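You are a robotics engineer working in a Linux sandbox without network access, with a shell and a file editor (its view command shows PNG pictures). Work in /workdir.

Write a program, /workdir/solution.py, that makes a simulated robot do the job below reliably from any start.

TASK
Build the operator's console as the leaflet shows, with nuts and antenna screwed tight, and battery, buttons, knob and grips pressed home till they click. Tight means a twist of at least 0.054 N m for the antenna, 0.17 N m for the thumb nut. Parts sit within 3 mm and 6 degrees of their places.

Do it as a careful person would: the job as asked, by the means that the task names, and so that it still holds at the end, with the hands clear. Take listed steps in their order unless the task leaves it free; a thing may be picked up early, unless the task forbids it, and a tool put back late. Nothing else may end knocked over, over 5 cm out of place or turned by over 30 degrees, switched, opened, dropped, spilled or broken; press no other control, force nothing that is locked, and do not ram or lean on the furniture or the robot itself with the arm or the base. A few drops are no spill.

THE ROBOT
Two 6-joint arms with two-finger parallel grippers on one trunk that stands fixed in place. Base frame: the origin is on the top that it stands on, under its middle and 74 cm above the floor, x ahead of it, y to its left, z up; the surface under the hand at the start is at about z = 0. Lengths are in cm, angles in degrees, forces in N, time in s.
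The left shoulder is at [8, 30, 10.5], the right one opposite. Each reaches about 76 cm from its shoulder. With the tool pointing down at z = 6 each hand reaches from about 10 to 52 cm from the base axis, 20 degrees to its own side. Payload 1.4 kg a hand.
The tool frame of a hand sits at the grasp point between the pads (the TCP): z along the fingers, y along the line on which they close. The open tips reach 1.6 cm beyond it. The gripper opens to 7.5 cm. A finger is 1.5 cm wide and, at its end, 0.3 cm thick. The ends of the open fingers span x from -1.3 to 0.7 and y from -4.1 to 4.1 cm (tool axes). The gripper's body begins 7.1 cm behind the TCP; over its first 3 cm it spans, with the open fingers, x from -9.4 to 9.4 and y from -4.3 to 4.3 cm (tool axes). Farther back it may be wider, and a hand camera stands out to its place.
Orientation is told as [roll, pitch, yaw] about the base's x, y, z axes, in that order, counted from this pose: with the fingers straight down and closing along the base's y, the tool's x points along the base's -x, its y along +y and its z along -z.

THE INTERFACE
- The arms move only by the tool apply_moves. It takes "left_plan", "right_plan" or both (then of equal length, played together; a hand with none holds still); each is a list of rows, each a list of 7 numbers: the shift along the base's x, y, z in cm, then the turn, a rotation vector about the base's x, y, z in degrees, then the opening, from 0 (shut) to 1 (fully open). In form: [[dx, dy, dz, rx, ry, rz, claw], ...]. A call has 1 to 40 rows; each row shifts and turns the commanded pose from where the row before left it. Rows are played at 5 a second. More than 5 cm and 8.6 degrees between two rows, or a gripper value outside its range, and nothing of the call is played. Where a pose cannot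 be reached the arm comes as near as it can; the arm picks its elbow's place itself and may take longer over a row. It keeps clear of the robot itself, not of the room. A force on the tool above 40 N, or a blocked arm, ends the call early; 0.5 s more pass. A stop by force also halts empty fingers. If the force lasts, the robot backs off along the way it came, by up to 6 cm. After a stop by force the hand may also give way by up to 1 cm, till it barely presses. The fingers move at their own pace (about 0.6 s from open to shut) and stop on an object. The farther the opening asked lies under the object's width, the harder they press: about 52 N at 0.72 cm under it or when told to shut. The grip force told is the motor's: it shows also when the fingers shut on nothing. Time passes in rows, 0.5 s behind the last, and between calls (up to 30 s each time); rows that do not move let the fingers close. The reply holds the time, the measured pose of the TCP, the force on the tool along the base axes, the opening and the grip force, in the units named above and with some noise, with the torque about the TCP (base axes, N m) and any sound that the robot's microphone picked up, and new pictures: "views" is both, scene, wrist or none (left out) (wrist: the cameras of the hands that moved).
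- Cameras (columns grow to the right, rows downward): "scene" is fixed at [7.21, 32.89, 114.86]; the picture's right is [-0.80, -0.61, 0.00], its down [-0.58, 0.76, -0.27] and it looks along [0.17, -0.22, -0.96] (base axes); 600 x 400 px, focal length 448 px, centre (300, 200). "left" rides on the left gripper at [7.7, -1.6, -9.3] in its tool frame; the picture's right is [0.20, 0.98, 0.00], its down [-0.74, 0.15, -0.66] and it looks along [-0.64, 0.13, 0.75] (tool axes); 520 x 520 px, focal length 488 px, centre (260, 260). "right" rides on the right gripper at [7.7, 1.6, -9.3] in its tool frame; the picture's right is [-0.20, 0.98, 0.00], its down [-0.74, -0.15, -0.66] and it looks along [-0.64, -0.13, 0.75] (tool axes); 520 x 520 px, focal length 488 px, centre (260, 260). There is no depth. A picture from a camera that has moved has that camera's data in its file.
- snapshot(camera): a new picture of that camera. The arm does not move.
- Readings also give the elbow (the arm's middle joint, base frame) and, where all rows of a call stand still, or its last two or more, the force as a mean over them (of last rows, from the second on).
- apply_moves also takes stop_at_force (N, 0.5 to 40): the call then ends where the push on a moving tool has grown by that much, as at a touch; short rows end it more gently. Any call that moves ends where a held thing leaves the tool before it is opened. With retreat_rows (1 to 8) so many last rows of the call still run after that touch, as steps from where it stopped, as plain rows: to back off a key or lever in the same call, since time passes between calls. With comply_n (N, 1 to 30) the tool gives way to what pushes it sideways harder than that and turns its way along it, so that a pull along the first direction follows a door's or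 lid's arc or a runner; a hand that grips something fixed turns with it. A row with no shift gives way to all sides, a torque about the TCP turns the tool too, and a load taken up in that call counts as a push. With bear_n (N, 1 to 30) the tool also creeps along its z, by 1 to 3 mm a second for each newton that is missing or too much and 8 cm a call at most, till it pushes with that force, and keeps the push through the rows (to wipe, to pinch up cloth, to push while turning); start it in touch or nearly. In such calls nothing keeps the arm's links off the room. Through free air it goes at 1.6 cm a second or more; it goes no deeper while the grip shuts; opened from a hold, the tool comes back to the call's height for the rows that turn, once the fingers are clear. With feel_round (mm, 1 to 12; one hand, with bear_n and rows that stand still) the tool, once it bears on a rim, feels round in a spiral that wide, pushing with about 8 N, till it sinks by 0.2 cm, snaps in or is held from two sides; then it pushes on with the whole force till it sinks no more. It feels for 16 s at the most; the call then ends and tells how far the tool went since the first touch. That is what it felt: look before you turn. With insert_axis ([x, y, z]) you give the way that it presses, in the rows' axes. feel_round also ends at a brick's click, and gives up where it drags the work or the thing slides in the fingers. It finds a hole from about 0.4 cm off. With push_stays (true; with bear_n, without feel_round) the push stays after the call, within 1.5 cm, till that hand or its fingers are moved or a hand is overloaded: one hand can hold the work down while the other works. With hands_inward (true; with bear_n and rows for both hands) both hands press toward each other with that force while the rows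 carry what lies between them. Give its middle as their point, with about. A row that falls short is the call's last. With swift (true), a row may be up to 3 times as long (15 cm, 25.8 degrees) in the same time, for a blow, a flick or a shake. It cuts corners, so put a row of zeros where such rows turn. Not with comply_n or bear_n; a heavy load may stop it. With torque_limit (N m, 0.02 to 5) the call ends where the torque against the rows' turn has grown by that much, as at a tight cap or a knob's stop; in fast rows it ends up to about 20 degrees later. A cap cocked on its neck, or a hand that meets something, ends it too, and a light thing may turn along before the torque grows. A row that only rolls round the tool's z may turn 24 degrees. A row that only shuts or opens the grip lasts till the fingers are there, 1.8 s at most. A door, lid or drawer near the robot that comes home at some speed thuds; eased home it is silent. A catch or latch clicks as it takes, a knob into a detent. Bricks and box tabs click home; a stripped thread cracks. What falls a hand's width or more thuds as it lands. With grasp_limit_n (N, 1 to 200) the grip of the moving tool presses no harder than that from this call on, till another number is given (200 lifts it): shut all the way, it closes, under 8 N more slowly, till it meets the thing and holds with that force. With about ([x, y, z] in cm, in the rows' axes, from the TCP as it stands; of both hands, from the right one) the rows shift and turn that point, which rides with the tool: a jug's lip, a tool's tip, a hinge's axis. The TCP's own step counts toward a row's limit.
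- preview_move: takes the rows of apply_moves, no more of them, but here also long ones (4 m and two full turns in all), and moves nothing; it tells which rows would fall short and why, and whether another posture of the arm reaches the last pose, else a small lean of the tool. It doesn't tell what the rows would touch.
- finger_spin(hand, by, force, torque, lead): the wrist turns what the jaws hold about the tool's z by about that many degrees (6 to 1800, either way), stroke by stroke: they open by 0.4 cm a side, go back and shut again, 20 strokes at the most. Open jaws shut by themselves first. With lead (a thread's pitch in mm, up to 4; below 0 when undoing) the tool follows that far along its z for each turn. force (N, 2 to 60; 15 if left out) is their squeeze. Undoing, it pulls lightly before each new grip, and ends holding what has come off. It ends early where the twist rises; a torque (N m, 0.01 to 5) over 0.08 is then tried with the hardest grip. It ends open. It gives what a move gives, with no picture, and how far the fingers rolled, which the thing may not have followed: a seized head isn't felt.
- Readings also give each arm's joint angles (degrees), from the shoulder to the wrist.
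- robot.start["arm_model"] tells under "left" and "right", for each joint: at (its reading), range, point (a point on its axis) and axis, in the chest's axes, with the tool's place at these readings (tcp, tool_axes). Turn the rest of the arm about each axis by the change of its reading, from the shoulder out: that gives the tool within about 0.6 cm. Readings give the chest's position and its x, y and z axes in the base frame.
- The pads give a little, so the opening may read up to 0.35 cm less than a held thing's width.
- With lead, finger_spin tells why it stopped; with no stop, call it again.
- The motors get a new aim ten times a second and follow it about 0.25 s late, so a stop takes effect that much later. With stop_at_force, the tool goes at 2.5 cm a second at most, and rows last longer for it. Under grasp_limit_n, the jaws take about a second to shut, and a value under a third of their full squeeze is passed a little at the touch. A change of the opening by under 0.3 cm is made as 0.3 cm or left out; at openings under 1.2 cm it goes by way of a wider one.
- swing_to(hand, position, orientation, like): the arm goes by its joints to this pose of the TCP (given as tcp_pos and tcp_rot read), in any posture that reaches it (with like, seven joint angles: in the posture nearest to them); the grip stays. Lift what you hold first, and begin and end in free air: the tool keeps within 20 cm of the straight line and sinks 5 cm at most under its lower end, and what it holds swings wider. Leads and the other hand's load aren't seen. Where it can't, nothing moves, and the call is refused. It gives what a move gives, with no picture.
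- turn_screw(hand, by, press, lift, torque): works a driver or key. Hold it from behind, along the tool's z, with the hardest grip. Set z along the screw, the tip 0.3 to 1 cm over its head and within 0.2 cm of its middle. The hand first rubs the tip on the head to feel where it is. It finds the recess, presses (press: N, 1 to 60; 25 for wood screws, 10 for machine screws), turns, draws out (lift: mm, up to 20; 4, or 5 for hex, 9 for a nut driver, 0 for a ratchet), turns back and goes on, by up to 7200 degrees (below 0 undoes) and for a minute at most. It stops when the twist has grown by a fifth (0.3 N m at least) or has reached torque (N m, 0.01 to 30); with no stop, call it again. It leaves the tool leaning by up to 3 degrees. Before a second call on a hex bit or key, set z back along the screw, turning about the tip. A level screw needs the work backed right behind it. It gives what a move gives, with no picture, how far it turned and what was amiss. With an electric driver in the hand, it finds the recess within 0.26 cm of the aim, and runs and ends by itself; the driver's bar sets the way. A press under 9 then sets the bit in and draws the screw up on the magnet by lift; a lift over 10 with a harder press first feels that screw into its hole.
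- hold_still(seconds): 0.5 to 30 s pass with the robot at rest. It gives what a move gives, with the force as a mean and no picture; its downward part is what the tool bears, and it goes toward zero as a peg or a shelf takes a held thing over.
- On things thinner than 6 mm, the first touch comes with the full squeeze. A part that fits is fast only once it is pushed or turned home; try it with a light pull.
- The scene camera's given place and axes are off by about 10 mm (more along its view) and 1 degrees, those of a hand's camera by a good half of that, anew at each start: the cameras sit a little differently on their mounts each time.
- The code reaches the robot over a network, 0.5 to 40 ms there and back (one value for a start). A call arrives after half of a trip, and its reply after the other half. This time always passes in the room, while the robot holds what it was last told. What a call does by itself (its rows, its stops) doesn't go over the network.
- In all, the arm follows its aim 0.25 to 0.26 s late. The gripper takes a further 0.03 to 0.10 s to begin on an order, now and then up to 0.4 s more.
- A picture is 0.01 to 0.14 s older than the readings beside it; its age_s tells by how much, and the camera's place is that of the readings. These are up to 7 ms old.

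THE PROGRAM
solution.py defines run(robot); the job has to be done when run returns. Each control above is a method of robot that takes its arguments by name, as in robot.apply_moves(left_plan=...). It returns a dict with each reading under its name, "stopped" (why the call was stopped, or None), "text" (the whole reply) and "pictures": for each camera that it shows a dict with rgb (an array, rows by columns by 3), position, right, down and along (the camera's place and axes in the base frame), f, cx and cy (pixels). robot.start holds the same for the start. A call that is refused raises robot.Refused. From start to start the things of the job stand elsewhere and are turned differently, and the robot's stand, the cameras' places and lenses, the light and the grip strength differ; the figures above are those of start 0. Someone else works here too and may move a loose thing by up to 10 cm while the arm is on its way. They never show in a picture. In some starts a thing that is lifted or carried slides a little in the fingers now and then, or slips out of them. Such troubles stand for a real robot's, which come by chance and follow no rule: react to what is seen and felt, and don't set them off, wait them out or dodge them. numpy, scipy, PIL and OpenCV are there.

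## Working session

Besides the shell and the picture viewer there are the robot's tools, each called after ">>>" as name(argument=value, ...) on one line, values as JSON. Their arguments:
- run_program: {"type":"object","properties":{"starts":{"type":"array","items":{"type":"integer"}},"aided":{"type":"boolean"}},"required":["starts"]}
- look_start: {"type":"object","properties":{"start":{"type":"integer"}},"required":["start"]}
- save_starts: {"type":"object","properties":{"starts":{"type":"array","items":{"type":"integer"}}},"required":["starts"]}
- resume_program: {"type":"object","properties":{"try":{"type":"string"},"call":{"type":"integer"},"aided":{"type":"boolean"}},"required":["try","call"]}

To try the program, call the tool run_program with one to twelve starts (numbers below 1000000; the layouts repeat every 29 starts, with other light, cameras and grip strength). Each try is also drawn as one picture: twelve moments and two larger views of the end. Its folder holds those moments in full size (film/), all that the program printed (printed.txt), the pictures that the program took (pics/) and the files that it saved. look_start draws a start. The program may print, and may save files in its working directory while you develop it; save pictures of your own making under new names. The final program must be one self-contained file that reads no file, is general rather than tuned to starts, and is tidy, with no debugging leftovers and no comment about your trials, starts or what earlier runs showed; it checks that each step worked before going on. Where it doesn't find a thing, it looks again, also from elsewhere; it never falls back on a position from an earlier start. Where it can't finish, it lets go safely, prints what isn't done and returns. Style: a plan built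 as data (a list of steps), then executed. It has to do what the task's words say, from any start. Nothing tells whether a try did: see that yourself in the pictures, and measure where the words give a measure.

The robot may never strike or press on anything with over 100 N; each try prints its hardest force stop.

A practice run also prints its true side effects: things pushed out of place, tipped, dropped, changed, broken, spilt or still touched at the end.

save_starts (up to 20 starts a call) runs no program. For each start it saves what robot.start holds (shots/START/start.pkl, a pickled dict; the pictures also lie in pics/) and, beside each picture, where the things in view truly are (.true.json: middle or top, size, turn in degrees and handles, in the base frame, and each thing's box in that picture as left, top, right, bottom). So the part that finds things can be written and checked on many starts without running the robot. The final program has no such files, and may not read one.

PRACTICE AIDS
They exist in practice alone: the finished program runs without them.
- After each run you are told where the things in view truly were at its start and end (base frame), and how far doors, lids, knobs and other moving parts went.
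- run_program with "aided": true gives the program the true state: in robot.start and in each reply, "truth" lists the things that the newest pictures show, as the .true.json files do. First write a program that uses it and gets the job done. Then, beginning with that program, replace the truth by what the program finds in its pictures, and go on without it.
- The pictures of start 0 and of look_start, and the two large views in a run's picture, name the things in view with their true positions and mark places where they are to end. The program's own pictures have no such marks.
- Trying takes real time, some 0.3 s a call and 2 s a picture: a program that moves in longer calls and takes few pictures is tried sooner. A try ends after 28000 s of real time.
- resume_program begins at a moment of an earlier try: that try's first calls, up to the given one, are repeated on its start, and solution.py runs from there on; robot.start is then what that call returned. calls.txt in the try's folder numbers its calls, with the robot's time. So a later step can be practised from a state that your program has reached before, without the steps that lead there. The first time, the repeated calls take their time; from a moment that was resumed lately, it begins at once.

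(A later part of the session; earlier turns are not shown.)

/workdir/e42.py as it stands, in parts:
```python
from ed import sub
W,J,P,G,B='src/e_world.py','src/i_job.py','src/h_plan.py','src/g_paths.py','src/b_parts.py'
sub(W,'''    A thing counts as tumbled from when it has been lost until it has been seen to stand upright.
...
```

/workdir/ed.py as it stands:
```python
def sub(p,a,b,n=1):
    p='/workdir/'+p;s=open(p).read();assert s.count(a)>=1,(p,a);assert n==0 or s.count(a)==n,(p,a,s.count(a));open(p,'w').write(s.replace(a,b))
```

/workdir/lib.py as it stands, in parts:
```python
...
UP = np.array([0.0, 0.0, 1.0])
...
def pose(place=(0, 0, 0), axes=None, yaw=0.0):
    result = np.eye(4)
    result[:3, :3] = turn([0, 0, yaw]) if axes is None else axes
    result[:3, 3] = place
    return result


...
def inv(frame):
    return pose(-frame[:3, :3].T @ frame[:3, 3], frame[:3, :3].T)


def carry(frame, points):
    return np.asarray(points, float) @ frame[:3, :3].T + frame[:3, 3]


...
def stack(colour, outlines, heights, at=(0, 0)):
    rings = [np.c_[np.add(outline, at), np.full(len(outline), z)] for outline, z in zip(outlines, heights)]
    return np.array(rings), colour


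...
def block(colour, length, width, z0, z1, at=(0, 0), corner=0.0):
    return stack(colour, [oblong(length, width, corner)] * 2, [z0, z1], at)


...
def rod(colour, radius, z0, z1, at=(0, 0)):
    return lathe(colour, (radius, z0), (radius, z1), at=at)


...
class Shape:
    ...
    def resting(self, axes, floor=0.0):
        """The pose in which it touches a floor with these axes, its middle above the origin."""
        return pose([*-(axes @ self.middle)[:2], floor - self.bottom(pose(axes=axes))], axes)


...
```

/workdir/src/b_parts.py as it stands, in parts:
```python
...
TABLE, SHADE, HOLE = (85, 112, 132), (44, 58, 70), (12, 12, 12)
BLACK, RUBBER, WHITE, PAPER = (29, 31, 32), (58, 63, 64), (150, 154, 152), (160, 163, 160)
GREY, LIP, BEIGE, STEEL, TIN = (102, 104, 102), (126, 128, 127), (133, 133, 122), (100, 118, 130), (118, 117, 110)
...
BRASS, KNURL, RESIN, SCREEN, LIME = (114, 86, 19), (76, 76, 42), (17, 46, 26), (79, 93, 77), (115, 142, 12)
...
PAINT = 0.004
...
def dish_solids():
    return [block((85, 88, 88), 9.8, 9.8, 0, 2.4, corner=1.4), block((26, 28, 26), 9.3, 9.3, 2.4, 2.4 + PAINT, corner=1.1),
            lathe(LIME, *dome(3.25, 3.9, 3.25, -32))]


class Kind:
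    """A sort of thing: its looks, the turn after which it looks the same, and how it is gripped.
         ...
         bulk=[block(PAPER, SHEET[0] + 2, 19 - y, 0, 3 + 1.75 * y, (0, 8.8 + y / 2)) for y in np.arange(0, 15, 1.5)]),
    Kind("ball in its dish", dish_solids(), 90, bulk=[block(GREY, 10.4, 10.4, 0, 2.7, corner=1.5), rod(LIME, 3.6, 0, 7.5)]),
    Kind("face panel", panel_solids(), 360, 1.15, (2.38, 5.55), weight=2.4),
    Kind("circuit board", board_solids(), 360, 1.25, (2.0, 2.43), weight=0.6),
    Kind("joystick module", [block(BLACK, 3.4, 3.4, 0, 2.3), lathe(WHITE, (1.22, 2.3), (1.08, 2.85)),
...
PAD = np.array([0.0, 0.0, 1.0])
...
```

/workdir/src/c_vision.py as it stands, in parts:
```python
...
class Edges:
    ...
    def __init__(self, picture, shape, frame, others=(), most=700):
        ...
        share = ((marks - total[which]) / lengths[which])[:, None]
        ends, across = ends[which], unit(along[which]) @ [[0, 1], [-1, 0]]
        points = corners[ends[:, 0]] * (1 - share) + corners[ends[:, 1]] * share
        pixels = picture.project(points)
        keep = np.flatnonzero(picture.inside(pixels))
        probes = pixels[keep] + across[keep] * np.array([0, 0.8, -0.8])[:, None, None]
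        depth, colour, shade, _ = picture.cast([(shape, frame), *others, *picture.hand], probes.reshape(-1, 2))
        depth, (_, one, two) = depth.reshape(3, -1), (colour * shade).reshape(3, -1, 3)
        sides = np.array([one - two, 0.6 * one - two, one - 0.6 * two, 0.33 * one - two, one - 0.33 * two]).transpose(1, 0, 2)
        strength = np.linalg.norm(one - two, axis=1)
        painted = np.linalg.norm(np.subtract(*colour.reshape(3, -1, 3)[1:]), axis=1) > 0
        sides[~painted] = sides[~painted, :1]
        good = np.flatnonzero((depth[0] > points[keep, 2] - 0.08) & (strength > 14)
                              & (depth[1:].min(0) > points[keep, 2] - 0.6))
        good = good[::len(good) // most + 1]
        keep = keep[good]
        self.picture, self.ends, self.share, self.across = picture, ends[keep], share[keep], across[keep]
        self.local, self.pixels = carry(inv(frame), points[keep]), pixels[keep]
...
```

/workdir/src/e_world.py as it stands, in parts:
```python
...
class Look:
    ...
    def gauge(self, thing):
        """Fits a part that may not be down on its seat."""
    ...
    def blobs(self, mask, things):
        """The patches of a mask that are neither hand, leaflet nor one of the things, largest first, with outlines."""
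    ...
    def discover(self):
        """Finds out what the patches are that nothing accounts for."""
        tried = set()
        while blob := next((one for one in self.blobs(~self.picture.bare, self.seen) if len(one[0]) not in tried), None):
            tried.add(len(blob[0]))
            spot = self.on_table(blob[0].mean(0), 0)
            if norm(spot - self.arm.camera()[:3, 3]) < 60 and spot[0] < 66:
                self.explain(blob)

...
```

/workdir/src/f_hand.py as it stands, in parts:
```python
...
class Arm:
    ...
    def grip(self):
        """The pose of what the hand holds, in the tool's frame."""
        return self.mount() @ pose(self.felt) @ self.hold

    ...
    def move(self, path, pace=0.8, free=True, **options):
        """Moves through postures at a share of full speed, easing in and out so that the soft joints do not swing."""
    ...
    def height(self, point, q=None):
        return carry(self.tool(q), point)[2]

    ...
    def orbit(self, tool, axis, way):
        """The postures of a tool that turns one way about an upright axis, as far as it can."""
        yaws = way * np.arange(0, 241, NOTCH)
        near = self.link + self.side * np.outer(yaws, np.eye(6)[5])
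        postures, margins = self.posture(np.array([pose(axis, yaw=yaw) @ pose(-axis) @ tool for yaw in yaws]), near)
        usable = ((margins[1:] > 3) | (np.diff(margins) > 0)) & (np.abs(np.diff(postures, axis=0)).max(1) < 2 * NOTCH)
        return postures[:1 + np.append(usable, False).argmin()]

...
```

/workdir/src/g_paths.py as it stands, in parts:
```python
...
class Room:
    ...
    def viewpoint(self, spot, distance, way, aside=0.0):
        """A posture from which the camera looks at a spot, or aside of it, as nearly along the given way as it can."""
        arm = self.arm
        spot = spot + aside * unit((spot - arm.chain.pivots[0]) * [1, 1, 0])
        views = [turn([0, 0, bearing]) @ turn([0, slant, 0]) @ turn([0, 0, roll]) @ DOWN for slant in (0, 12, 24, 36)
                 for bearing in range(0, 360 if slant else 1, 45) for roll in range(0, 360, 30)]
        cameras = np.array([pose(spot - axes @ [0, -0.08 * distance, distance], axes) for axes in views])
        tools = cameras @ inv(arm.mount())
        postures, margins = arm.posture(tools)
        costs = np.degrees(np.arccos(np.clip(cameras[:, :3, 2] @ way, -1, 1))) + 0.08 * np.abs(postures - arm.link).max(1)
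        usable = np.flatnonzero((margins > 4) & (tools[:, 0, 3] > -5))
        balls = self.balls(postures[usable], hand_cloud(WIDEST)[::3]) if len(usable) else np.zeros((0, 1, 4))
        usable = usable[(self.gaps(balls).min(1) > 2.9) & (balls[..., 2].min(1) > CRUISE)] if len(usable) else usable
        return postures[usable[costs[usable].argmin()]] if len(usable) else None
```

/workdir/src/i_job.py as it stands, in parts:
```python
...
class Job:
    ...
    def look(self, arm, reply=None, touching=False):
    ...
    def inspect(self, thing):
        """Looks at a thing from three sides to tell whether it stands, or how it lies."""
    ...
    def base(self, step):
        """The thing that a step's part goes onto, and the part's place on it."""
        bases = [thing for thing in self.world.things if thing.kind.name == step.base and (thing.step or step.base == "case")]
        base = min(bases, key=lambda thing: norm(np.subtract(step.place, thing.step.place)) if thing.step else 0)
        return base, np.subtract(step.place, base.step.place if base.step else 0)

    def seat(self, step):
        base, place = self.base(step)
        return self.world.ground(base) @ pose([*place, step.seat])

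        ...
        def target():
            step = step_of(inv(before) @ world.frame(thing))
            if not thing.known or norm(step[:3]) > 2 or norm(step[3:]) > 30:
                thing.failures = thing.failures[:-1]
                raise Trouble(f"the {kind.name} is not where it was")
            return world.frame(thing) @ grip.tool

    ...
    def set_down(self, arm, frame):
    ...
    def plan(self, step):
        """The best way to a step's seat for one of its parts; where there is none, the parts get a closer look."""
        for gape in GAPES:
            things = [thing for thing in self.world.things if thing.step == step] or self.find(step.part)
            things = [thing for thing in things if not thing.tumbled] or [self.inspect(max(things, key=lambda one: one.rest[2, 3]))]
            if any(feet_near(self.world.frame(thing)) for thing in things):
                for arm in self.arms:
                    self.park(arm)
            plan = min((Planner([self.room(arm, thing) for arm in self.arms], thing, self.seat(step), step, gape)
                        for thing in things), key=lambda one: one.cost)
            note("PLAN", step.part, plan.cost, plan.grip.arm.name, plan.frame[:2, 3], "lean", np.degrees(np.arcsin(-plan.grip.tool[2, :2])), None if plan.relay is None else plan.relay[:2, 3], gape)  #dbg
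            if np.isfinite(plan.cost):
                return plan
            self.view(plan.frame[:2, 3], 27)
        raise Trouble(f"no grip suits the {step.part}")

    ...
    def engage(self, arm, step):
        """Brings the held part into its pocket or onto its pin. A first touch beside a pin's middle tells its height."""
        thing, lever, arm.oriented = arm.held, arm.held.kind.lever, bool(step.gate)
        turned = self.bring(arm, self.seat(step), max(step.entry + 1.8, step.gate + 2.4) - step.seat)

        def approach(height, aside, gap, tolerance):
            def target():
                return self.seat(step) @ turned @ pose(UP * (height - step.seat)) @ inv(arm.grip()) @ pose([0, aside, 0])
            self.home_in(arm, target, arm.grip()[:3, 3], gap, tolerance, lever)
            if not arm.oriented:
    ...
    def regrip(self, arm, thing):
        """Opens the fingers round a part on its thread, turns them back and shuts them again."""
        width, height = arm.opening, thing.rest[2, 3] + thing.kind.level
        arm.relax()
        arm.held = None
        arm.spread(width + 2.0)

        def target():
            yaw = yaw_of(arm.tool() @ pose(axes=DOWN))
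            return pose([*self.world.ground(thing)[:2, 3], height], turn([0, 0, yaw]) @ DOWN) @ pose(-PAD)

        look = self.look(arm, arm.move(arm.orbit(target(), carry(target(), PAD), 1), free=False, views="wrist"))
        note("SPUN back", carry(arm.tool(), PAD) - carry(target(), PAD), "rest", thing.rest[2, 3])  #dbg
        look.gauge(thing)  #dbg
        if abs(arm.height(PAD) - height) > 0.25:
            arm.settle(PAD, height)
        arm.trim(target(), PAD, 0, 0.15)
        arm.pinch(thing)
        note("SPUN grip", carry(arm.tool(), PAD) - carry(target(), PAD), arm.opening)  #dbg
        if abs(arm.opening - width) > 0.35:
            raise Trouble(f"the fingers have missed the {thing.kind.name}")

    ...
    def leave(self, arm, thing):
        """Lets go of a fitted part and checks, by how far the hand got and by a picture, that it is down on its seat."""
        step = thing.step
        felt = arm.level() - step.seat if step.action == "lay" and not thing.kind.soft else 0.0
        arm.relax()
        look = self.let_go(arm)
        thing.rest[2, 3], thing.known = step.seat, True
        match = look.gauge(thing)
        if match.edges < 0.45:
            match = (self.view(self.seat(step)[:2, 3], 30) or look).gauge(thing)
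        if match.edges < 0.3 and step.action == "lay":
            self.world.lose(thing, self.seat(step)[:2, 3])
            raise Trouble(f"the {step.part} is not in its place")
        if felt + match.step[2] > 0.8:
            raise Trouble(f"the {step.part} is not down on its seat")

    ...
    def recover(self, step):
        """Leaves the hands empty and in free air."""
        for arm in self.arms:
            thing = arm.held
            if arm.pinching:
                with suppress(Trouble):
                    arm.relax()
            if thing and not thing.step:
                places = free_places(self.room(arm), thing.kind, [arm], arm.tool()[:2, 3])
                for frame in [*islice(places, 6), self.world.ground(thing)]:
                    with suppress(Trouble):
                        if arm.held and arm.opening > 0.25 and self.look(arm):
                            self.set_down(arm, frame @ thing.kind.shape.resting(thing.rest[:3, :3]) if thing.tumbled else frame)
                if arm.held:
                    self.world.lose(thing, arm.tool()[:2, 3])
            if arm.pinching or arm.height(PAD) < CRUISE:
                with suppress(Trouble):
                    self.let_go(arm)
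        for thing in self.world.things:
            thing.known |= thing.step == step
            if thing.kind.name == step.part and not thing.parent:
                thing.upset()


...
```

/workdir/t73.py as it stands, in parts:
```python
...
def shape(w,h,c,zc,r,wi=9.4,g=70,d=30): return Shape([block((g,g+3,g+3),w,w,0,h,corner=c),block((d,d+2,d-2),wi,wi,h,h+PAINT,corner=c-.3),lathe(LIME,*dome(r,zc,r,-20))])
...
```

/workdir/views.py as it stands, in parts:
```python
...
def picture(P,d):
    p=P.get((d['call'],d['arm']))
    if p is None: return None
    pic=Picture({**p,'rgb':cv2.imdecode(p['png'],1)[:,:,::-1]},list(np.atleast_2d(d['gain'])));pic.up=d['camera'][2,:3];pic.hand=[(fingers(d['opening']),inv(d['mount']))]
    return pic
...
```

```bash
cd /workdir; python - <<'E'
from ed import sub
sub('src/b_parts.py','''    return [block((85, 88, 88), 9.8, 9.8, 0, 2.4, corner=1.4), block((26, 28, 26), 9.3, 9.3, 2.4, 2.4 + PAINT, corner=1.1),
''','''    return [block((85, 88, 88), 9.8, 9.8, 0, 2.4, corner=1.4),
            block((26, 28, 26), 9.3, 9.3, 2.4, 2.4 + PAINT, corner=1.1),
''')
sub('src/b_parts.py','''    Kind("ball in its dish", dish_solids(), 90, bulk=[block(GREY, 10.4, 10.4, 0, 2.7, corner=1.5), rod(LIME, 3.6, 0, 7.5)]),
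''','''    Kind("ball in its dish", dish_solids(), 90,
         bulk=[block(GREY, 10.4, 10.4, 0, 2.7, corner=1.5), rod(LIME, 3.6, 0, 7.5)]),
''')
sub('src/b_parts.py','BLACK, RUBBER, WHITE, PAPER = (29, 31, 32), (58, 63, 64), (150, 154, 152), (160, 163, 160)','BLACK, WHITE, PAPER = (29, 31, 32), (150, 154, 152), (160, 163, 160)')
sub('src/c_vision.py','''        sides = np.array([one - two, 0.6 * one - two, one - 0.6 * two, 0.33 * one - two, one - 0.33 * two]).transpose(1, 0, 2)
''','''        sides = np.stack([one - two, 0.6 * one - two, one - 0.6 * two, 0.33 * one - two, one - 0.33 * two], 1)
''')
sub('src/e_world.py','''        tried = set()
        while blob := next((one for one in self.blobs(~self.picture.bare, self.seen) if len(one[0]) not in tried), None):
''','''        tried, filled = set(), ~self.picture.bare
        while blob := next((one for one in self.blobs(filled, self.seen) if len(one[0]) not in tried), None):
''')
sub('src/g_paths.py','''        costs = np.degrees(np.arccos(np.clip(cameras[:, :3, 2] @ way, -1, 1))) + 0.08 * np.abs(postures - arm.link).max(1)
''','''        slants = np.degrees(np.arccos(np.clip(cameras[:, :3, 2] @ way, -1, 1)))
        costs = slants + 0.08 * np.abs(postures - arm.link).max(1)
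''')
sub('src/i_job.py','''        bases = [thing for thing in self.world.things if thing.kind.name == step.base and (thing.step or step.base == "case")]
''','''        bases = [thing for thing in self.world.things
                 if thing.kind.name == step.base and (thing.step or step.base == "case")]
''')
sub('src/i_job.py','''            things = [thing for thing in things if not thing.tumbled] or [self.inspect(max(things, key=lambda one: one.rest[2, 3]))]
''','''            upright = [thing for thing in things if not thing.tumbled]
            things = upright or [self.inspect(max(things, key=lambda one: one.rest[2, 3]))]
''')
sub('src/i_job.py','''"""Brings the held part into its pocket or onto its pin. A first touch beside a pin's middle tells its height."""''','''"""Brings the held part into its pocket or onto its pin. A touch beside a pin's middle tells its height."""''')
sub('src/i_job.py','''                return self.seat(step) @ turned @ pose(UP * (height - step.seat)) @ inv(arm.grip()) @ pose([0, aside, 0])
''','''                part = self.seat(step) @ turned @ pose(UP * (height - step.seat))
                return part @ inv(arm.grip()) @ pose([0, aside, 0])

''')
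sub('src/i_job.py','''"""Lets go of a fitted part and checks, by how far the hand got and by a picture, that it is down on its seat."""''','''"""Lets go of a fitted part and checks, by how far the hand got and by a picture, that it is on its seat."""''')
sub('src/i_job.py','''                            self.set_down(arm, frame @ thing.kind.shape.resting(thing.rest[:3, :3]) if thing.tumbled else frame)
''','''                            rest = thing.kind.shape.resting(thing.rest[:3, :3]) if thing.tumbled else np.eye(4)
                            self.set_down(arm, frame @ rest)
''')
sub('src/i_job.py','''        look = self.look(arm, arm.move(arm.orbit(target(), carry(target(), PAD), 1), free=False, views="wrist"))
''','''        self.look(arm, arm.move(arm.orbit(target(), carry(target(), PAD), 1), free=False, views="wrist"))
''')
sub('src/i_job.py','''        look.gauge(thing)  #dbg
        if abs(arm.height(PAD) - height)''','''        if abs(arm.height(PAD) - height)''')
E
cat src/d_arm.py src/f_hand.py | grep -v "#dbg$"
```

```text
# ----------------------------------------------------------------------------------------------
# Arms: kinematics, and joint commands that allow for friction
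# ----------------------------------------------------------------------------------------------

JOINTS = [0, 1, 3, 4, 5, 6]
STRAIGHTEST = 26.0
STIFFNESS = np.radians([80.0, 80.0, 80.0, 10.0, 10.0, 10.0])
MASSES = np.triu(np.tile([1.4, 1.0, 0.45, 0.4, 0.7], (6, 1)), -1)
SAG = np.array([0.0, 0.04, 0.0, 0.5, 0.7, 0.0])
PLAY = np.array([0.15, 0.03, 0.0, 0.06, 0.1, 0.17])
MOUNTS = {"left": nudge(np.array([7.73, -1.63, -9.33, -34.32, -27.97, 74.70])),
          "right": nudge(np.array([7.73, 1.63, -9.33, -29.48, -36.25, 96.82]))}


class Chain:
    """The joints of one arm. All methods take one posture or an array of them."""

    def __init__(self, model, chest):
        self.rest, self.range = np.array(model["at"])[JOINTS], np.array(model["range"])[JOINTS]
        self.range[2, 0] = STRAIGHTEST
        self.pivots, self.axes = np.array(model["point"])[JOINTS] + chest, unit(np.array(model["axis"])[JOINTS])
        self.tool = pose(np.add(model["tcp"], chest), turn(turn_of(np.array(model["tool_axes"]).T)))
        self.twists = np.zeros((6, 4, 4))
        self.twists[:, :3, :3] = np.cross(np.eye(3), self.axes[:, None])
        self.twists[:, :3, 3] = np.cross(self.pivots, self.axes)

    def links(self, q):
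        """The tool's pose, and a point on and the direction of each joint's axis."""
        angles = np.radians(q - self.rest)[..., None, None]
        frames = np.eye(4) + np.sin(angles) * self.twists + (1 - np.cos(angles)) * (self.twists @ self.twists)
        for joint in range(1, 6):
            frames[..., joint, :, :] = frames[..., joint - 1, :, :] @ frames[..., joint, :, :]
        pivots = (frames[..., :3, :3] @ self.pivots[:, :, None])[..., 0] + frames[..., :3, 3]
        return frames[..., 5, :, :] @ self.tool, pivots, (frames[..., :3, :3] @ self.axes[:, :, None])[..., 0]

    def place(self, q):
        return self.links(q)[0]

    def solve(self, goal, q, rounds=25):
        """The posture nearest to q that puts the tool at the goal, and by how much it misses."""
        q = np.broadcast_to(q, goal.shape[:-2] + (6,)).copy()
        for _ in range(rounds):
            tool, pivots, axes = self.links(q)
            rest = goal[..., :3, :3] @ tool[..., :3, :3].swapaxes(-1, -2)
            twist = (rest - rest.swapaxes(-1, -2))[..., [2, 0, 1], [1, 2, 0]]
            twist = unit(twist) * np.arctan2(np.linalg.norm(twist, axis=-1), np.einsum("...ii", rest) - 1)[..., None]
            error = np.concatenate([goal[..., :3, 3] - tool[..., :3, 3], 20 * twist], -1)
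            if np.abs(error).max() < 1e-4:
                break
            slopes = np.concatenate([np.cross(axes, tool[..., None, :3, 3] - pivots), 20 * axes], -1)
            step = np.linalg.solve(slopes @ slopes.swapaxes(-1, -2) + 0.3 * np.eye(6), slopes @ error[..., None])
            step = np.degrees(step[..., 0])
            q += step * np.minimum(1, 25 / (np.abs(step).max(-1, keepdims=True) + 1e-9))
        return q, np.abs(error).max(-1)

    def margin(self, q):
        return np.minimum(q - self.range[:, 0], self.range[:, 1] - q).min(-1)

    def motions(self, q, point):
        """How a degree of each joint shifts a point of the tool and turns the tool."""
        tool, pivots, axes = self.links(q)
        return np.c_[np.radians(np.cross(axes, carry(tool, point) - pivots)), axes]

    def torques(self, q, point, force):
        """What a force (N) at a point means for each joint (N m)."""
        _, pivots, axes = self.links(q)
        return (axes * np.cross(point - pivots, force)).sum(-1) / 100

    def weight(self, q):
        """The torques with which the arm's own weight loads its joints."""
        tool, pivots, axes = self.links(q)
        hand = tool[..., None, :3, :] @ [1.0, 0.0, -10.0, 1.0]
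        centres = np.concatenate([(pivots[..., 1:3, :] + pivots[..., 2:4, :]) / 2, pivots[..., 4:, :], hand], -2)
        moments = MASSES @ centres - MASSES.sum(1)[:, None] * pivots
        return (axes * np.cross(moments, -0.0981 * UP)).sum(-1)

    def drag(self, q):
        """How far each joint trails its command."""
        return np.array([0.42, 0.35, 0.4, 0.75, 0.8, 0.9]) + [0, 0.11, 0.12, 0, 0, 0] * np.abs(self.weight(q))
NOTCH = 6.0


class Trouble(Exception):
    """Something did not go as planned; the step is taken up again from what is seen."""


class Unreachable(Trouble):
    """The robot has not gone all the way, to keep clear of itself."""


class Astray(Trouble):
    """The camera of this arm has not seen the console where it should be."""


class Arm:
    """One arm. Postures are angles of its links, as they would read without the play of the gears."""

    def __init__(self, robot, world, name):
        self.robot, self.world, self.name = robot, world, name
        self.side = 1 if name == "left" else -1
        self.chain = Chain(robot.start["arm_model"][name], np.array(robot.start["chest position"]))
        self.slots = np.arange(len(ARM_DOUBT)) + (name == "right") * len(ARM_DOUBT)
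        self.gains, self.mounted = [(0.87, 0.94, 1.03)], False
        self.other = self.pinching = self.held = self.hold = self.width = self.felt = self.link = None
        self.lag, self.claw, self.clicked, self.oriented = np.zeros((2, 6)), 1.0, False, False
        self.read(robot.start)
        self.aim, self.sent = self.q.copy(), self.chain.place(self.q)

    def read(self, reply):
        axes = Rotation.from_euler("xyz", reply[self.name + "_tcp_rot"], degrees=True).as_matrix() @ DOWN
        angles = np.array(reply[self.name + "_joint angles"])[JOINTS]
        self.q = self.chain.solve(pose(reply[self.name + "_tcp_pos"], axes), angles)[0]
        self.link = self.q if self.link is None else np.clip(self.link, self.q - PLAY, self.q + PLAY)
        self.opening, self.reply = reply[self.name + "_opening"], reply
        self.clicked |= any(sound in str(reply.get("heard")) for sound in ("snap", "click"))
        return reply

    def error(self, q):
        state = self.world.state[self.slots]
        return state[OFFSETS] + state[SLACK] + SAG * self.chain.weight(q)

    def true(self, q):
        return q + self.error(q)

    def stand(self):
        return nudge(self.world.state[self.slots[STAND]])

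    def mount(self):
        return MOUNTS[self.name] @ nudge(self.world.state[self.slots[MOUNT]])

    def tool(self, q=None):
        return self.stand() @ self.chain.place(self.true(self.link if q is None else q))

    def camera(self):
        return self.tool() @ self.mount()

    def grip(self):
        """The pose of what the hand holds, in the tool's frame."""
        return self.mount() @ pose(self.felt) @ self.hold

    def posture(self, goal, near=None):
        """The postures that bring the tool to the goals, and how far they stay from the joints' limits."""
        goal = inv(self.stand()) @ goal
        if near is None:
            away = goal[..., :2, 3] - self.chain.pivots[0, :2]
            near = np.tile([0.0, 15, 85, 65, 90, 0], away.shape[:-1] + (1,))
            near[..., 0] = -self.side * np.degrees(np.arctan2(away[..., 1], away[..., 0]))
            near[..., 5] = wrap(self.side * np.degrees(np.arctan2(-goal[..., 0, 1], goal[..., 1, 1])) + near[..., 0])
        q, miss = self.chain.solve(goal, near)
        q = wrap(q - self.error(q))
        return q, np.where(miss < 0.02, self.chain.margin(q), -10)

    def play(self, aims, **options):
        """Commands these joint angles, one for each row or more where they lie too far apart."""
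        ends = np.array([self.aim, *aims, *[aims[-1]] * ("views" in options)])
        counts = np.ceil(1.08 * strides(self.chain.place(ends))).clip(1).astype(int)
        aims = np.vstack([ends[:1], *(np.linspace(a, b, count + 1)[1:] for a, b, count in zip(ends, ends[1:], counts))])
        for first in range(1, len(aims), 40):
            rows, sent = rows_of(self.sent, self.chain.place(aims[first:first + 40]), self.claw)
            reply = self.read(self.robot.apply_moves(**{self.name + "_plan": rows}, **options))
            self.aim, self.sent = aims[first + len(rows) - 1], sent
            if reply["stopped"]:
                self.swing(self.q)
                self.other.swing(self.other.aim)
                raise Trouble(reply["stopped"])
            if "out of reach" in reply["text"]:
                self.swing(aims[max(np.abs(aims - self.q).max(1).argmin() - 2, 0)])
                raise Unreachable("the arm cannot get there")
        return reply

    def lead(self, q, way):
        """How far the command has to lead a link that is to move this way."""
        return way * (self.chain.drag(q) + PLAY + np.where(way > 0, self.lag[0], self.lag[1]))

    def move(self, path, pace=0.8, free=True, **options):
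        """Moves through postures at a share of full speed, easing in and out so that the soft joints do not swing."""
        path = np.array([self.link, *path])
        fine = np.vstack([path[:1], *(np.linspace(a, b, 9)[1:] for a, b in zip(path, path[1:]))])
        lengths = np.maximum(strides(self.chain.place(fine)), np.abs(np.diff(fine[:, :3], axis=0)).max(1) / 9)
        marks = np.r_[0, np.cumsum(lengths + 1e-6)]
        speeds = np.convolve(np.ones(int(np.ceil(marks[-1] / pace))), np.ones(4 if free else 2))
        rows = np.array([np.interp(marks[-1] * speeds.cumsum() / speeds.sum(), marks, joint) for joint in fine.T]).T
        return self.follow(rows, free, **options)

    def follow(self, rows, free=True, **options):
        """Plays one posture a row. Joints that are to stay are left to their friction."""
        lifts = [self.load(row, PAD, -self.held.kind.weight if self.held else 0) for row in rows]
        aims, link, turned, offset, way = [], self.link, self.link, self.aim - self.link - lifts[0], np.zeros(6)
        for row in rows:
            moving = np.abs(row - link) > 0.06
            turned = np.where(moving & (np.sign(row - link) != way), link, turned)
            way, link = np.where(moving, np.sign(row - link), way), np.where(moving, row, link)
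            aims.append(row + np.where(way == 0, 0.7 * offset, self.lead(row, way)))
        self.link = turned
        reply = self.play(np.add(aims, lifts), **options)
        if free and np.abs(link - self.link).max() > 3:
            reply = self.swing(self.aim)
            if np.abs(link - self.link).max() > 5:
                self.swing(self.q)
                raise Unreachable("the arm does not follow")
        late = way * (link - self.link) * (np.abs(link - turned) > 0.45)
        if free:
            self.lag = np.clip(self.lag + 0.25 * np.clip(late, -0.6, 0.6) * [way > 0, way < 0], -0.8, 0.8)
        return reply

    def height(self, point, q=None):
        return carry(self.tool(q), point)[2]

    def level(self):
        """The height of the held part's underside."""
        return self.height(self.grip()[:3, 3])

    def ascent(self, q, point):
        """The joints' turns that raise a point of the tool by a centimetre: the shoulder's alone, unless it is near."""
        motions = self.chain.motions(self.true(q), point)
        share = np.clip((0.85 + unit(motions[1, :3])[2]) / 0.15, 0, 1)
        way = -(1 - share) * np.eye(6)[1] / norm(motions[1, :3]) + share * np.linalg.solve(motions.T, np.eye(6)[2])
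        return way / (way @ motions[:, 2])

    def lowered(self, q, point, height):
        """The posture in which a point of the tool has been brought to this height."""
        for _ in range(4):
            q = q + np.clip(height - self.height(point, q), -3, 3) * self.ascent(q, point)
        return q

    def miss(self, goal, point, lever):
        """By how much, across and in yaw at the end of a lever, lowering the shoulder would miss the goal."""
        tool = self.tool(self.lowered(self.link, point, carry(goal, point)[2]))
        yaw = turn_of(goal[:3, :3] @ tool[:3, :3].T)[2]
        return np.r_[(carry(goal, point) - carry(tool, point))[:2], np.radians(yaw) * lever]

    def trim(self, goal, point, lever, tolerance):
        """Takes out a small miss with the wrist. A joint cannot creep, so for a short step it backs off first."""
        joints = [3, 4, 5] if lever else [3, 4]
        for _ in range(4):
            miss = self.miss(goal, point, lever)
            if norm(miss) < tolerance:
                return
            motions = self.chain.motions(self.true(self.link), point)
            motions -= motions[:, 2:3] * (self.ascent(self.link, point) @ motions)
            effects = (motions[joints][:, [0, 1, 5]] * [1, 1, np.radians(lever)]).T
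            step = np.zeros(6)
            step[joints] = np.linalg.lstsq(effects, miss, rcond=0.03)[0].clip(-3, 3)
            sizes = np.abs(step[joints]) * np.linalg.norm(effects, axis=0)
            step[joints] *= sizes >= min(0.55 * tolerance, sizes.max())
            run = np.sign(step) * np.maximum(np.abs(step), 0.8)
            self.follow([self.link + step - share * run for share in (1, 1, 0.5, 0.15, 0)])

    def load(self, q, point, force):
        """How far the joints have to be commanded beyond a posture to bear down with a force."""
        return self.chain.torques(self.true(q), carry(self.chain.place(self.true(q)), point), -force * UP) / STIFFNESS

    def sink(self, point, height, force=0.0, **options):
        """Brings a point of the tool to a height with the shoulder alone, ready to bear on what it meets."""
        landing = self.lowered(self.link, point, height)
        landing[1] += self.load(landing, point, force)[1]
        count = int(abs(self.height(point) - self.height(point, landing)) / 0.3) + 2
        return self.follow(np.linspace(self.link, landing, count + 1)[1:], not force, **options)

    def settle(self, point, height, **options):
        """Lowers a point of the tool to a height in free air, again where the shoulder stuck or overshot."""
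        aim = height
        for tries in (4, 3, 2, 1, 0):
            reply = self.sink(point, aim, **options)
            error = self.height(point) - height
            if abs(error) < (0.18 if tries else 0.4):
                return reply
            aim = np.clip(aim - 0.6 * error, height - 0.6, height + 0.6)
            if error < 0:
                self.sink(point, height + 1)
        raise Trouble("the hand does not get down")

    def push(self, depth, force, upright=False):
        """Takes the held part straight down by depth, setting it upright if asked, and bears on it ever harder."""
        part = pose(-depth * UP) @ self.tool() @ self.grip()
        q = self.posture((pose(part[:3, 3], yaw=yaw_of(part)) if upright else part) @ inv(self.grip()), self.link)[0]
        load = self.load(q, self.grip()[:3, 3], force)
        load += np.clip(q - self.link + load, -1, 1) * self.chain.drag(q)
        if depth > 0.5:
            self.follow(np.linspace(self.link, q, int(depth / 0.35) + 3)[1:], False)
        return self.play(np.linspace(self.aim, q + load, int(force / 6) + 3)[1:])

    def wiggle(self, lever):
        """Rubs the held part round in growing circles, bearing on as before; tells whether it has dropped in.

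        A long part swings about its two ends in turn, which lie at the length of lever from its middle.
        """
        centre, start, phases = self.aim, self.tool() @ self.grip(), np.linspace(0, 2 * np.pi, 15)[1:]
        turns = np.linalg.inv(self.chain.motions(centre, self.grip()[:3, 3]))
        for count in range(11):
            x, y = (0.45 + 0.08 * count) * np.array([np.sin(phases), np.cos(phases)])
            yaws = (-1) ** count * np.degrees(y / lever) if lever > 4 else 0 * y
            self.play(centre + np.c_[np.c_[x, y] @ start[:2, :2].T, np.zeros((len(y), 3)), yaws] @ turns)
            shift = (self.tool() @ self.grip() - start)[:3, 3]
            if shift[2] < -0.25 or norm(shift[:2]) > 0.5:
                break
        self.play([centre])
        return shift[2] < -0.25

    def orbit(self, tool, axis, way):
        """The postures of a tool that turns one way about an upright axis, as far as it can."""
        yaws = way * np.arange(0, 241, NOTCH)
        near = self.link + self.side * np.outer(yaws, np.eye(6)[5])
        postures, margins = self.posture(np.array([pose(axis, yaw=yaw) @ pose(-axis) @ tool for yaw in yaws]), near)
        usable = ((margins[1:] > 3) | (np.diff(margins) > 0)) & (np.abs(np.diff(postures, axis=0)).max(1) < 2 * NOTCH)
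        return postures[:1 + np.append(usable, False).argmin()]

    def relax(self, **options):
        return self.play(np.linspace(self.aim, self.q, 4)[1:], **options)

    def swing(self, q):
        """Commands a posture outright, which makes the commanded pose known again after a stop."""
        frame = self.chain.place(q)
        angles = Rotation.from_matrix(frame[:3, :3] @ DOWN).as_euler("xyz", degrees=True)
        try:
            self.read(self.robot.swing_to(hand=self.name, position=frame[:3, 3].tolist(), orientation=angles.tolist(),
                                          like=np.insert(q, 2, 0).tolist()))
        except self.robot.Refused as refusal:
            q = self.q
        self.aim, self.sent = q, self.chain.place(q)
        return {**self.reply, "pictures": {}}

    def spread(self, opening):
        self.claw, self.pinching = float(np.clip(opening / WIDEST, 0, 1)), None
        return self.play([self.aim], grasp_limit_n=200)

    def pinch(self, thing):
        self.claw, self.pinching = 0.0, thing
        self.play([self.aim], grasp_limit_n=7 if thing.kind.soft else 200)
        if thing.kind.soft:
            self.play([self.aim] * 3)


def rows_of(frame, goals, claw):
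    """The rows from a pose through the goals, in hundredths as the robot takes them, and the pose that they lead to."""
    rows = []
    for goal in goals:
        row = np.r_[goal[:3, 3] - frame[:3, 3], turn_of(goal[:3, :3] @ frame[:3, :3].T)].round(2) + 0.0
        frame = pose(frame[:3, 3] + row[:3], turn(row[3:]) @ frame[:3, :3])
        rows.append([*row.tolist(), float(min(claw, 1))])
    return rows, frame


def strides(frames):
    """The steps between poses, in units of the longest row."""
    shifts = np.linalg.norm(np.diff(frames[:, :3, 3], axis=0), axis=1)
    turns = np.degrees(np.arccos(np.clip(((frames[1:, :3, :3] * frames[:-1, :3, :3]).sum((1, 2)) - 1) / 2, -1, 1)))
    return np.maximum(shifts / 5, turns / 8.6)
```

```bash
cd /workdir; grep -n "" runs/046_start304/notes.txt | grep -v "track\|blob\|held\|home\|fingers" | awk -F'[][]' '{split($2,a," "); if (a[1]>=995 && a[1]<=1045) print}' | cut -d: -f2- | cut -c1-190 | head -40; echo; grep "^\[1\(0[5-9]\|1[0-9]\) " runs/046_start308/notes.txt | grep -v "track\|blob\|held" | cut -c1-170 | head -14; grep -h "TROUBLE\|PLAN\|SUNK\|FOUND" runs/046_start291/notes.txt | awk -F'[][]' '{split($2,a," "); if (a[1]>=255 && a[1]<=430) print}' | cut -c1-170
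```

```text
[995 1663s]     late [ 0.   -0.44  0.   -0.    0.    0.  ] way [0 1 0 0 0 0]
[995 1663s]    settle -0.20
[996 1664s]     late [ 0.    0.41 -0.    0.    0.    0.  ] way [ 0 -1  0  0  0  0]
[997 1666s]     late [ 0.   -0.03  0.    0.    0.    0.  ] way [0 1 0 0 0 0]
[997 1666s]    settle 0.11
[997 1666s] LOOK left [36.17 50.15  2.06] seen ['ball grip']
[999 1667s]   taken 0.49 0.65 0.55 9.36 [-0.3  -0.04  0.1  -2.18  8.54 -0.39]
[999 1667s] GRIP ball grip left opening 2.50 pad in part [0.2  0.03 0.97] off [   0.03    0.04   -0.01  -11.6    -1.65 -135.03]
[999 1667s] LOOK left [36.19 50.15  2.03] seen []
[1000 1670s]     late [ 0.02  0.1   0.24 -0.18 -0.72  0.21] way [ 1 -1  1  1 -1  1]
[1000 1670s] LOOK left [28.1  25.41 11.69] seen ['face panel', 'case', 'dust boot', 'thumb nut', 'green button', 'yellow button', 'antenna', 'blue button', 'stop button', 'joystick module']
[1001 1672s]     late [ 0.04 -0.   -0.36 -0.07 -0.   -0.18] way [-1  1  1 -1  1 -1]
[1002 1672s] LOOK left [28.34 26.26 10.36] seen ['face panel', 'case', 'dust boot', 'green button', 'yellow button', 'thumb nut', 'stop button', 'dial knob', 'joystick module']
[1003 1674s]     late [ 0.    1.75  0.   -0.   -0.    0.  ] way [0 1 0 0 0 0]
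[1004 1675s] LOOK left [28.49 26.25 10.09] seen ['face panel', 'case', 'dust boot', 'green button', 'yellow button', 'thumb nut', 'stop button', 'dial knob', 'joystick module']
[1004 1675s] SUNK ball grip 0.55 below entry -0.23 [-0.    0.64  1.13  0.36 -0.28 -0.37]
[1005 1677s]     late [ 0.   -0.16 -0.    0.    0.    0.  ] way [ 0 -1  0  0  0  0]
[1006 1677s] LOOK left [28.46 26.26 10.85] seen ['face panel', 'dust boot', 'case', 'green button', 'yellow button', 'thumb nut', 'stop button', 'joystick module']
[1007 1679s]     late [-0.07  0.    0.   -0.   -0.   -0.02] way [ 1 -1  1 -1 -1  1]
[1007 1679s]    trim [-1.18  1.51  0.  ]
[1008 1680s]     late [-0.    0.   -0.   -0.06  0.13 -0.  ] way [0 0 0 1 1 0]
[1008 1680s]    trim [ 1.17  0.31 -0.  ]
[1009 1682s]     late [-0.    0.    0.   -0.1  -0.31 -0.  ] way [ 0  0  0 -1  1  0]
[1009 1682s]    trim [-0.77 -0.79 -0.  ]
[1010 1683s]     late [-0.    0.   -0.   -0.05 -0.15 -0.  ] way [ 0  0  0  1 -1  0]
[1010 1683s]    trim [ 0.39  0.54 -0.  ]
[1011 1685s]     late [ 0.    0.    0.    0.   -0.01  0.  ] way [0 0 0 0 1 0]
[1012 1685s] LOOK left [27.83 25.8  10.75] seen ['face panel', 'case', 'dust boot', 'green button', 'thumb nut', 'yellow button', 'antenna', 'blue button', 'stop button', 'dial knob', 'joyst
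[1013 1687s]     late [ 0.    0.38  0.   -0.   -0.    0.  ] way [0 1 0 0 0 0]
[1014 1688s] LOOK left [27.8  25.84  9.32] seen ['face panel', 'case', 'dust boot', 'green button', 'thumb nut', 'yellow button', 'dial knob']
[1014 1688s] SUNK ball grip 0 below entry 0.84 [-0.16 -0.06  0.06 -0.51  2.54  0.21]
[1015 1690s] PUSH 8 [ 0.   -0.03 -0.2  -1.66  1.92 60.2 ] [1.1, -0.4, 11.4]
[1016 1691s] PUSH 14 [ 0.   -0.03 -0.25 -1.69  1.94 60.2 ] [0.8, -1.0, 19.0]
[1017 1692s] PUSH 17 [ 0.02 -0.15 -0.27 -0.19  0.36 60.18] [2.1, -1.4, 21.7]
[1018 1694s] PUSH 20 [ 0.02 -0.21 -0.58 -0.33  0.45 60.17] [1.3, -0.2, 24.7]
[1018 1694s] TROUBLE the ball grip does not click
[1020 1695s] LOOK left [27.93 25.82  9.07] seen ['face panel', 'case', 'dust boot', 'green button', 'yellow button', 'thumb nut', 'dial knob']
[1021 1699s]     late [ 0.03 -0.06  0.36  0.33 -0.16 -0.05] way [-1  1  1 -1 -1 -1]
[1021 1699s] LOOK left [38.78 33.94  4.84] seen ['case']
[1022 1700s]     late [ 0.   -0.07  0.09  0.19 -0.   -0.  ] way [ 0  1  1 -1  1  1]

[106 240s]     late [-0.   -0.16  0.28 -0.1   0.   -0.  ] way [-1 -1 -1  1  0 -1]
[106 240s] LOOK left [35.33 11.3   9.9 ] seen ['case', 'circuit board', 'joystick module', 'blue button']
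[106 240s] GAUGE radio module edges 0.89 like 0.66 surprise 0.61 share 0.99 [-0.04 -0.01  0.04  0.51  0.7  -0.15]
[106 240s] DONE radio module
[106 240s] CHECKPOINT 3 call 106
[107 246s]     late [-0.31 -0.32  0.29 -0.34 -0.28  0.5 ] way [-1 -1  1  1  1  1]
[114 246s] PLAN battery 8.34 left [16.5  27.02] lean [-0. -0.] None 1.80
[115 249s]     late [-0.03 -0.   -0.43 -0.35 -0.14  0.11] way [ 1 -1  1 -1 -1  1]
[115 249s] LOOK left [16.4  26.97  9.2 ] seen ['case', 'battery', 'joystick module', 'dust boot', 'white button']
[115 249s]   home 30.76 over 6.35 tilt 34.63
[116 251s] STOPPED ["row 5 (row 5: the arm would meet the robot's body; short by 0.6 cm and 0.0 degrees)"]
[117 252s] TROUBLE the arm cannot get there
[118 255s]     late [ 0.   -0.2   0.08 -0.15 -0.   -0.  ] way [-1 -1 -1  1  0 -1]
[118 255s] LOOK left [16.51 27.27 14.06] seen ['case', 'joystick module', 'battery', 'dust boot', 'white button']
[261 484s] SUNK face panel 0 below entry 0.04 [ 0.07  0.02  1.36  0.34 -0.13  0.19]
[276 506s] SUNK face panel 0 below entry 0.03 [0.14 0.04 1.37 0.01 1.39 0.09]
[298 538s] SUNK face panel 0 below entry 0.10 [ 0.04 -0.05  1.3  -0.17  0.09 -0.21]
[311 559s] SUNK face panel 0 below entry 0.03 [ 0.39  0.14  1.37 -0.02  0.53 -0.11]
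[315 568s] TROUBLE the face panel does not go in
[324 588s] PLAN face panel 9.84 left [39.01 16.15] lean [-8. -0.] None 1.80
[331 609s] TROUBLE the hand cannot get there with this grip
[341 622s] PLAN face panel 10.28 left [39.04 16.01] lean [16. -0.] None 1.80
[357 648s] TROUBLE stopped in row 7 (left hand): the held thing left the tool; the commanded pose is now the measured one
[361 657s]  FOUND face panel [39.31 15.06 56.16] False
[361 657s] PLAN face panel 9.90 left [39.3  15.06] lean [16. -0.] None 1.80
[371 681s] TROUBLE stopped in row 12 (left hand): the held thing left the tool; the commanded pose is now the measured one
[377 697s]  FOUND ball grip [ 13.1   26.9  -52.04] False
[399 774s] PLAN face panel 8.07 left [38.22  8.66] lean [16. -0.] None 1.80
```

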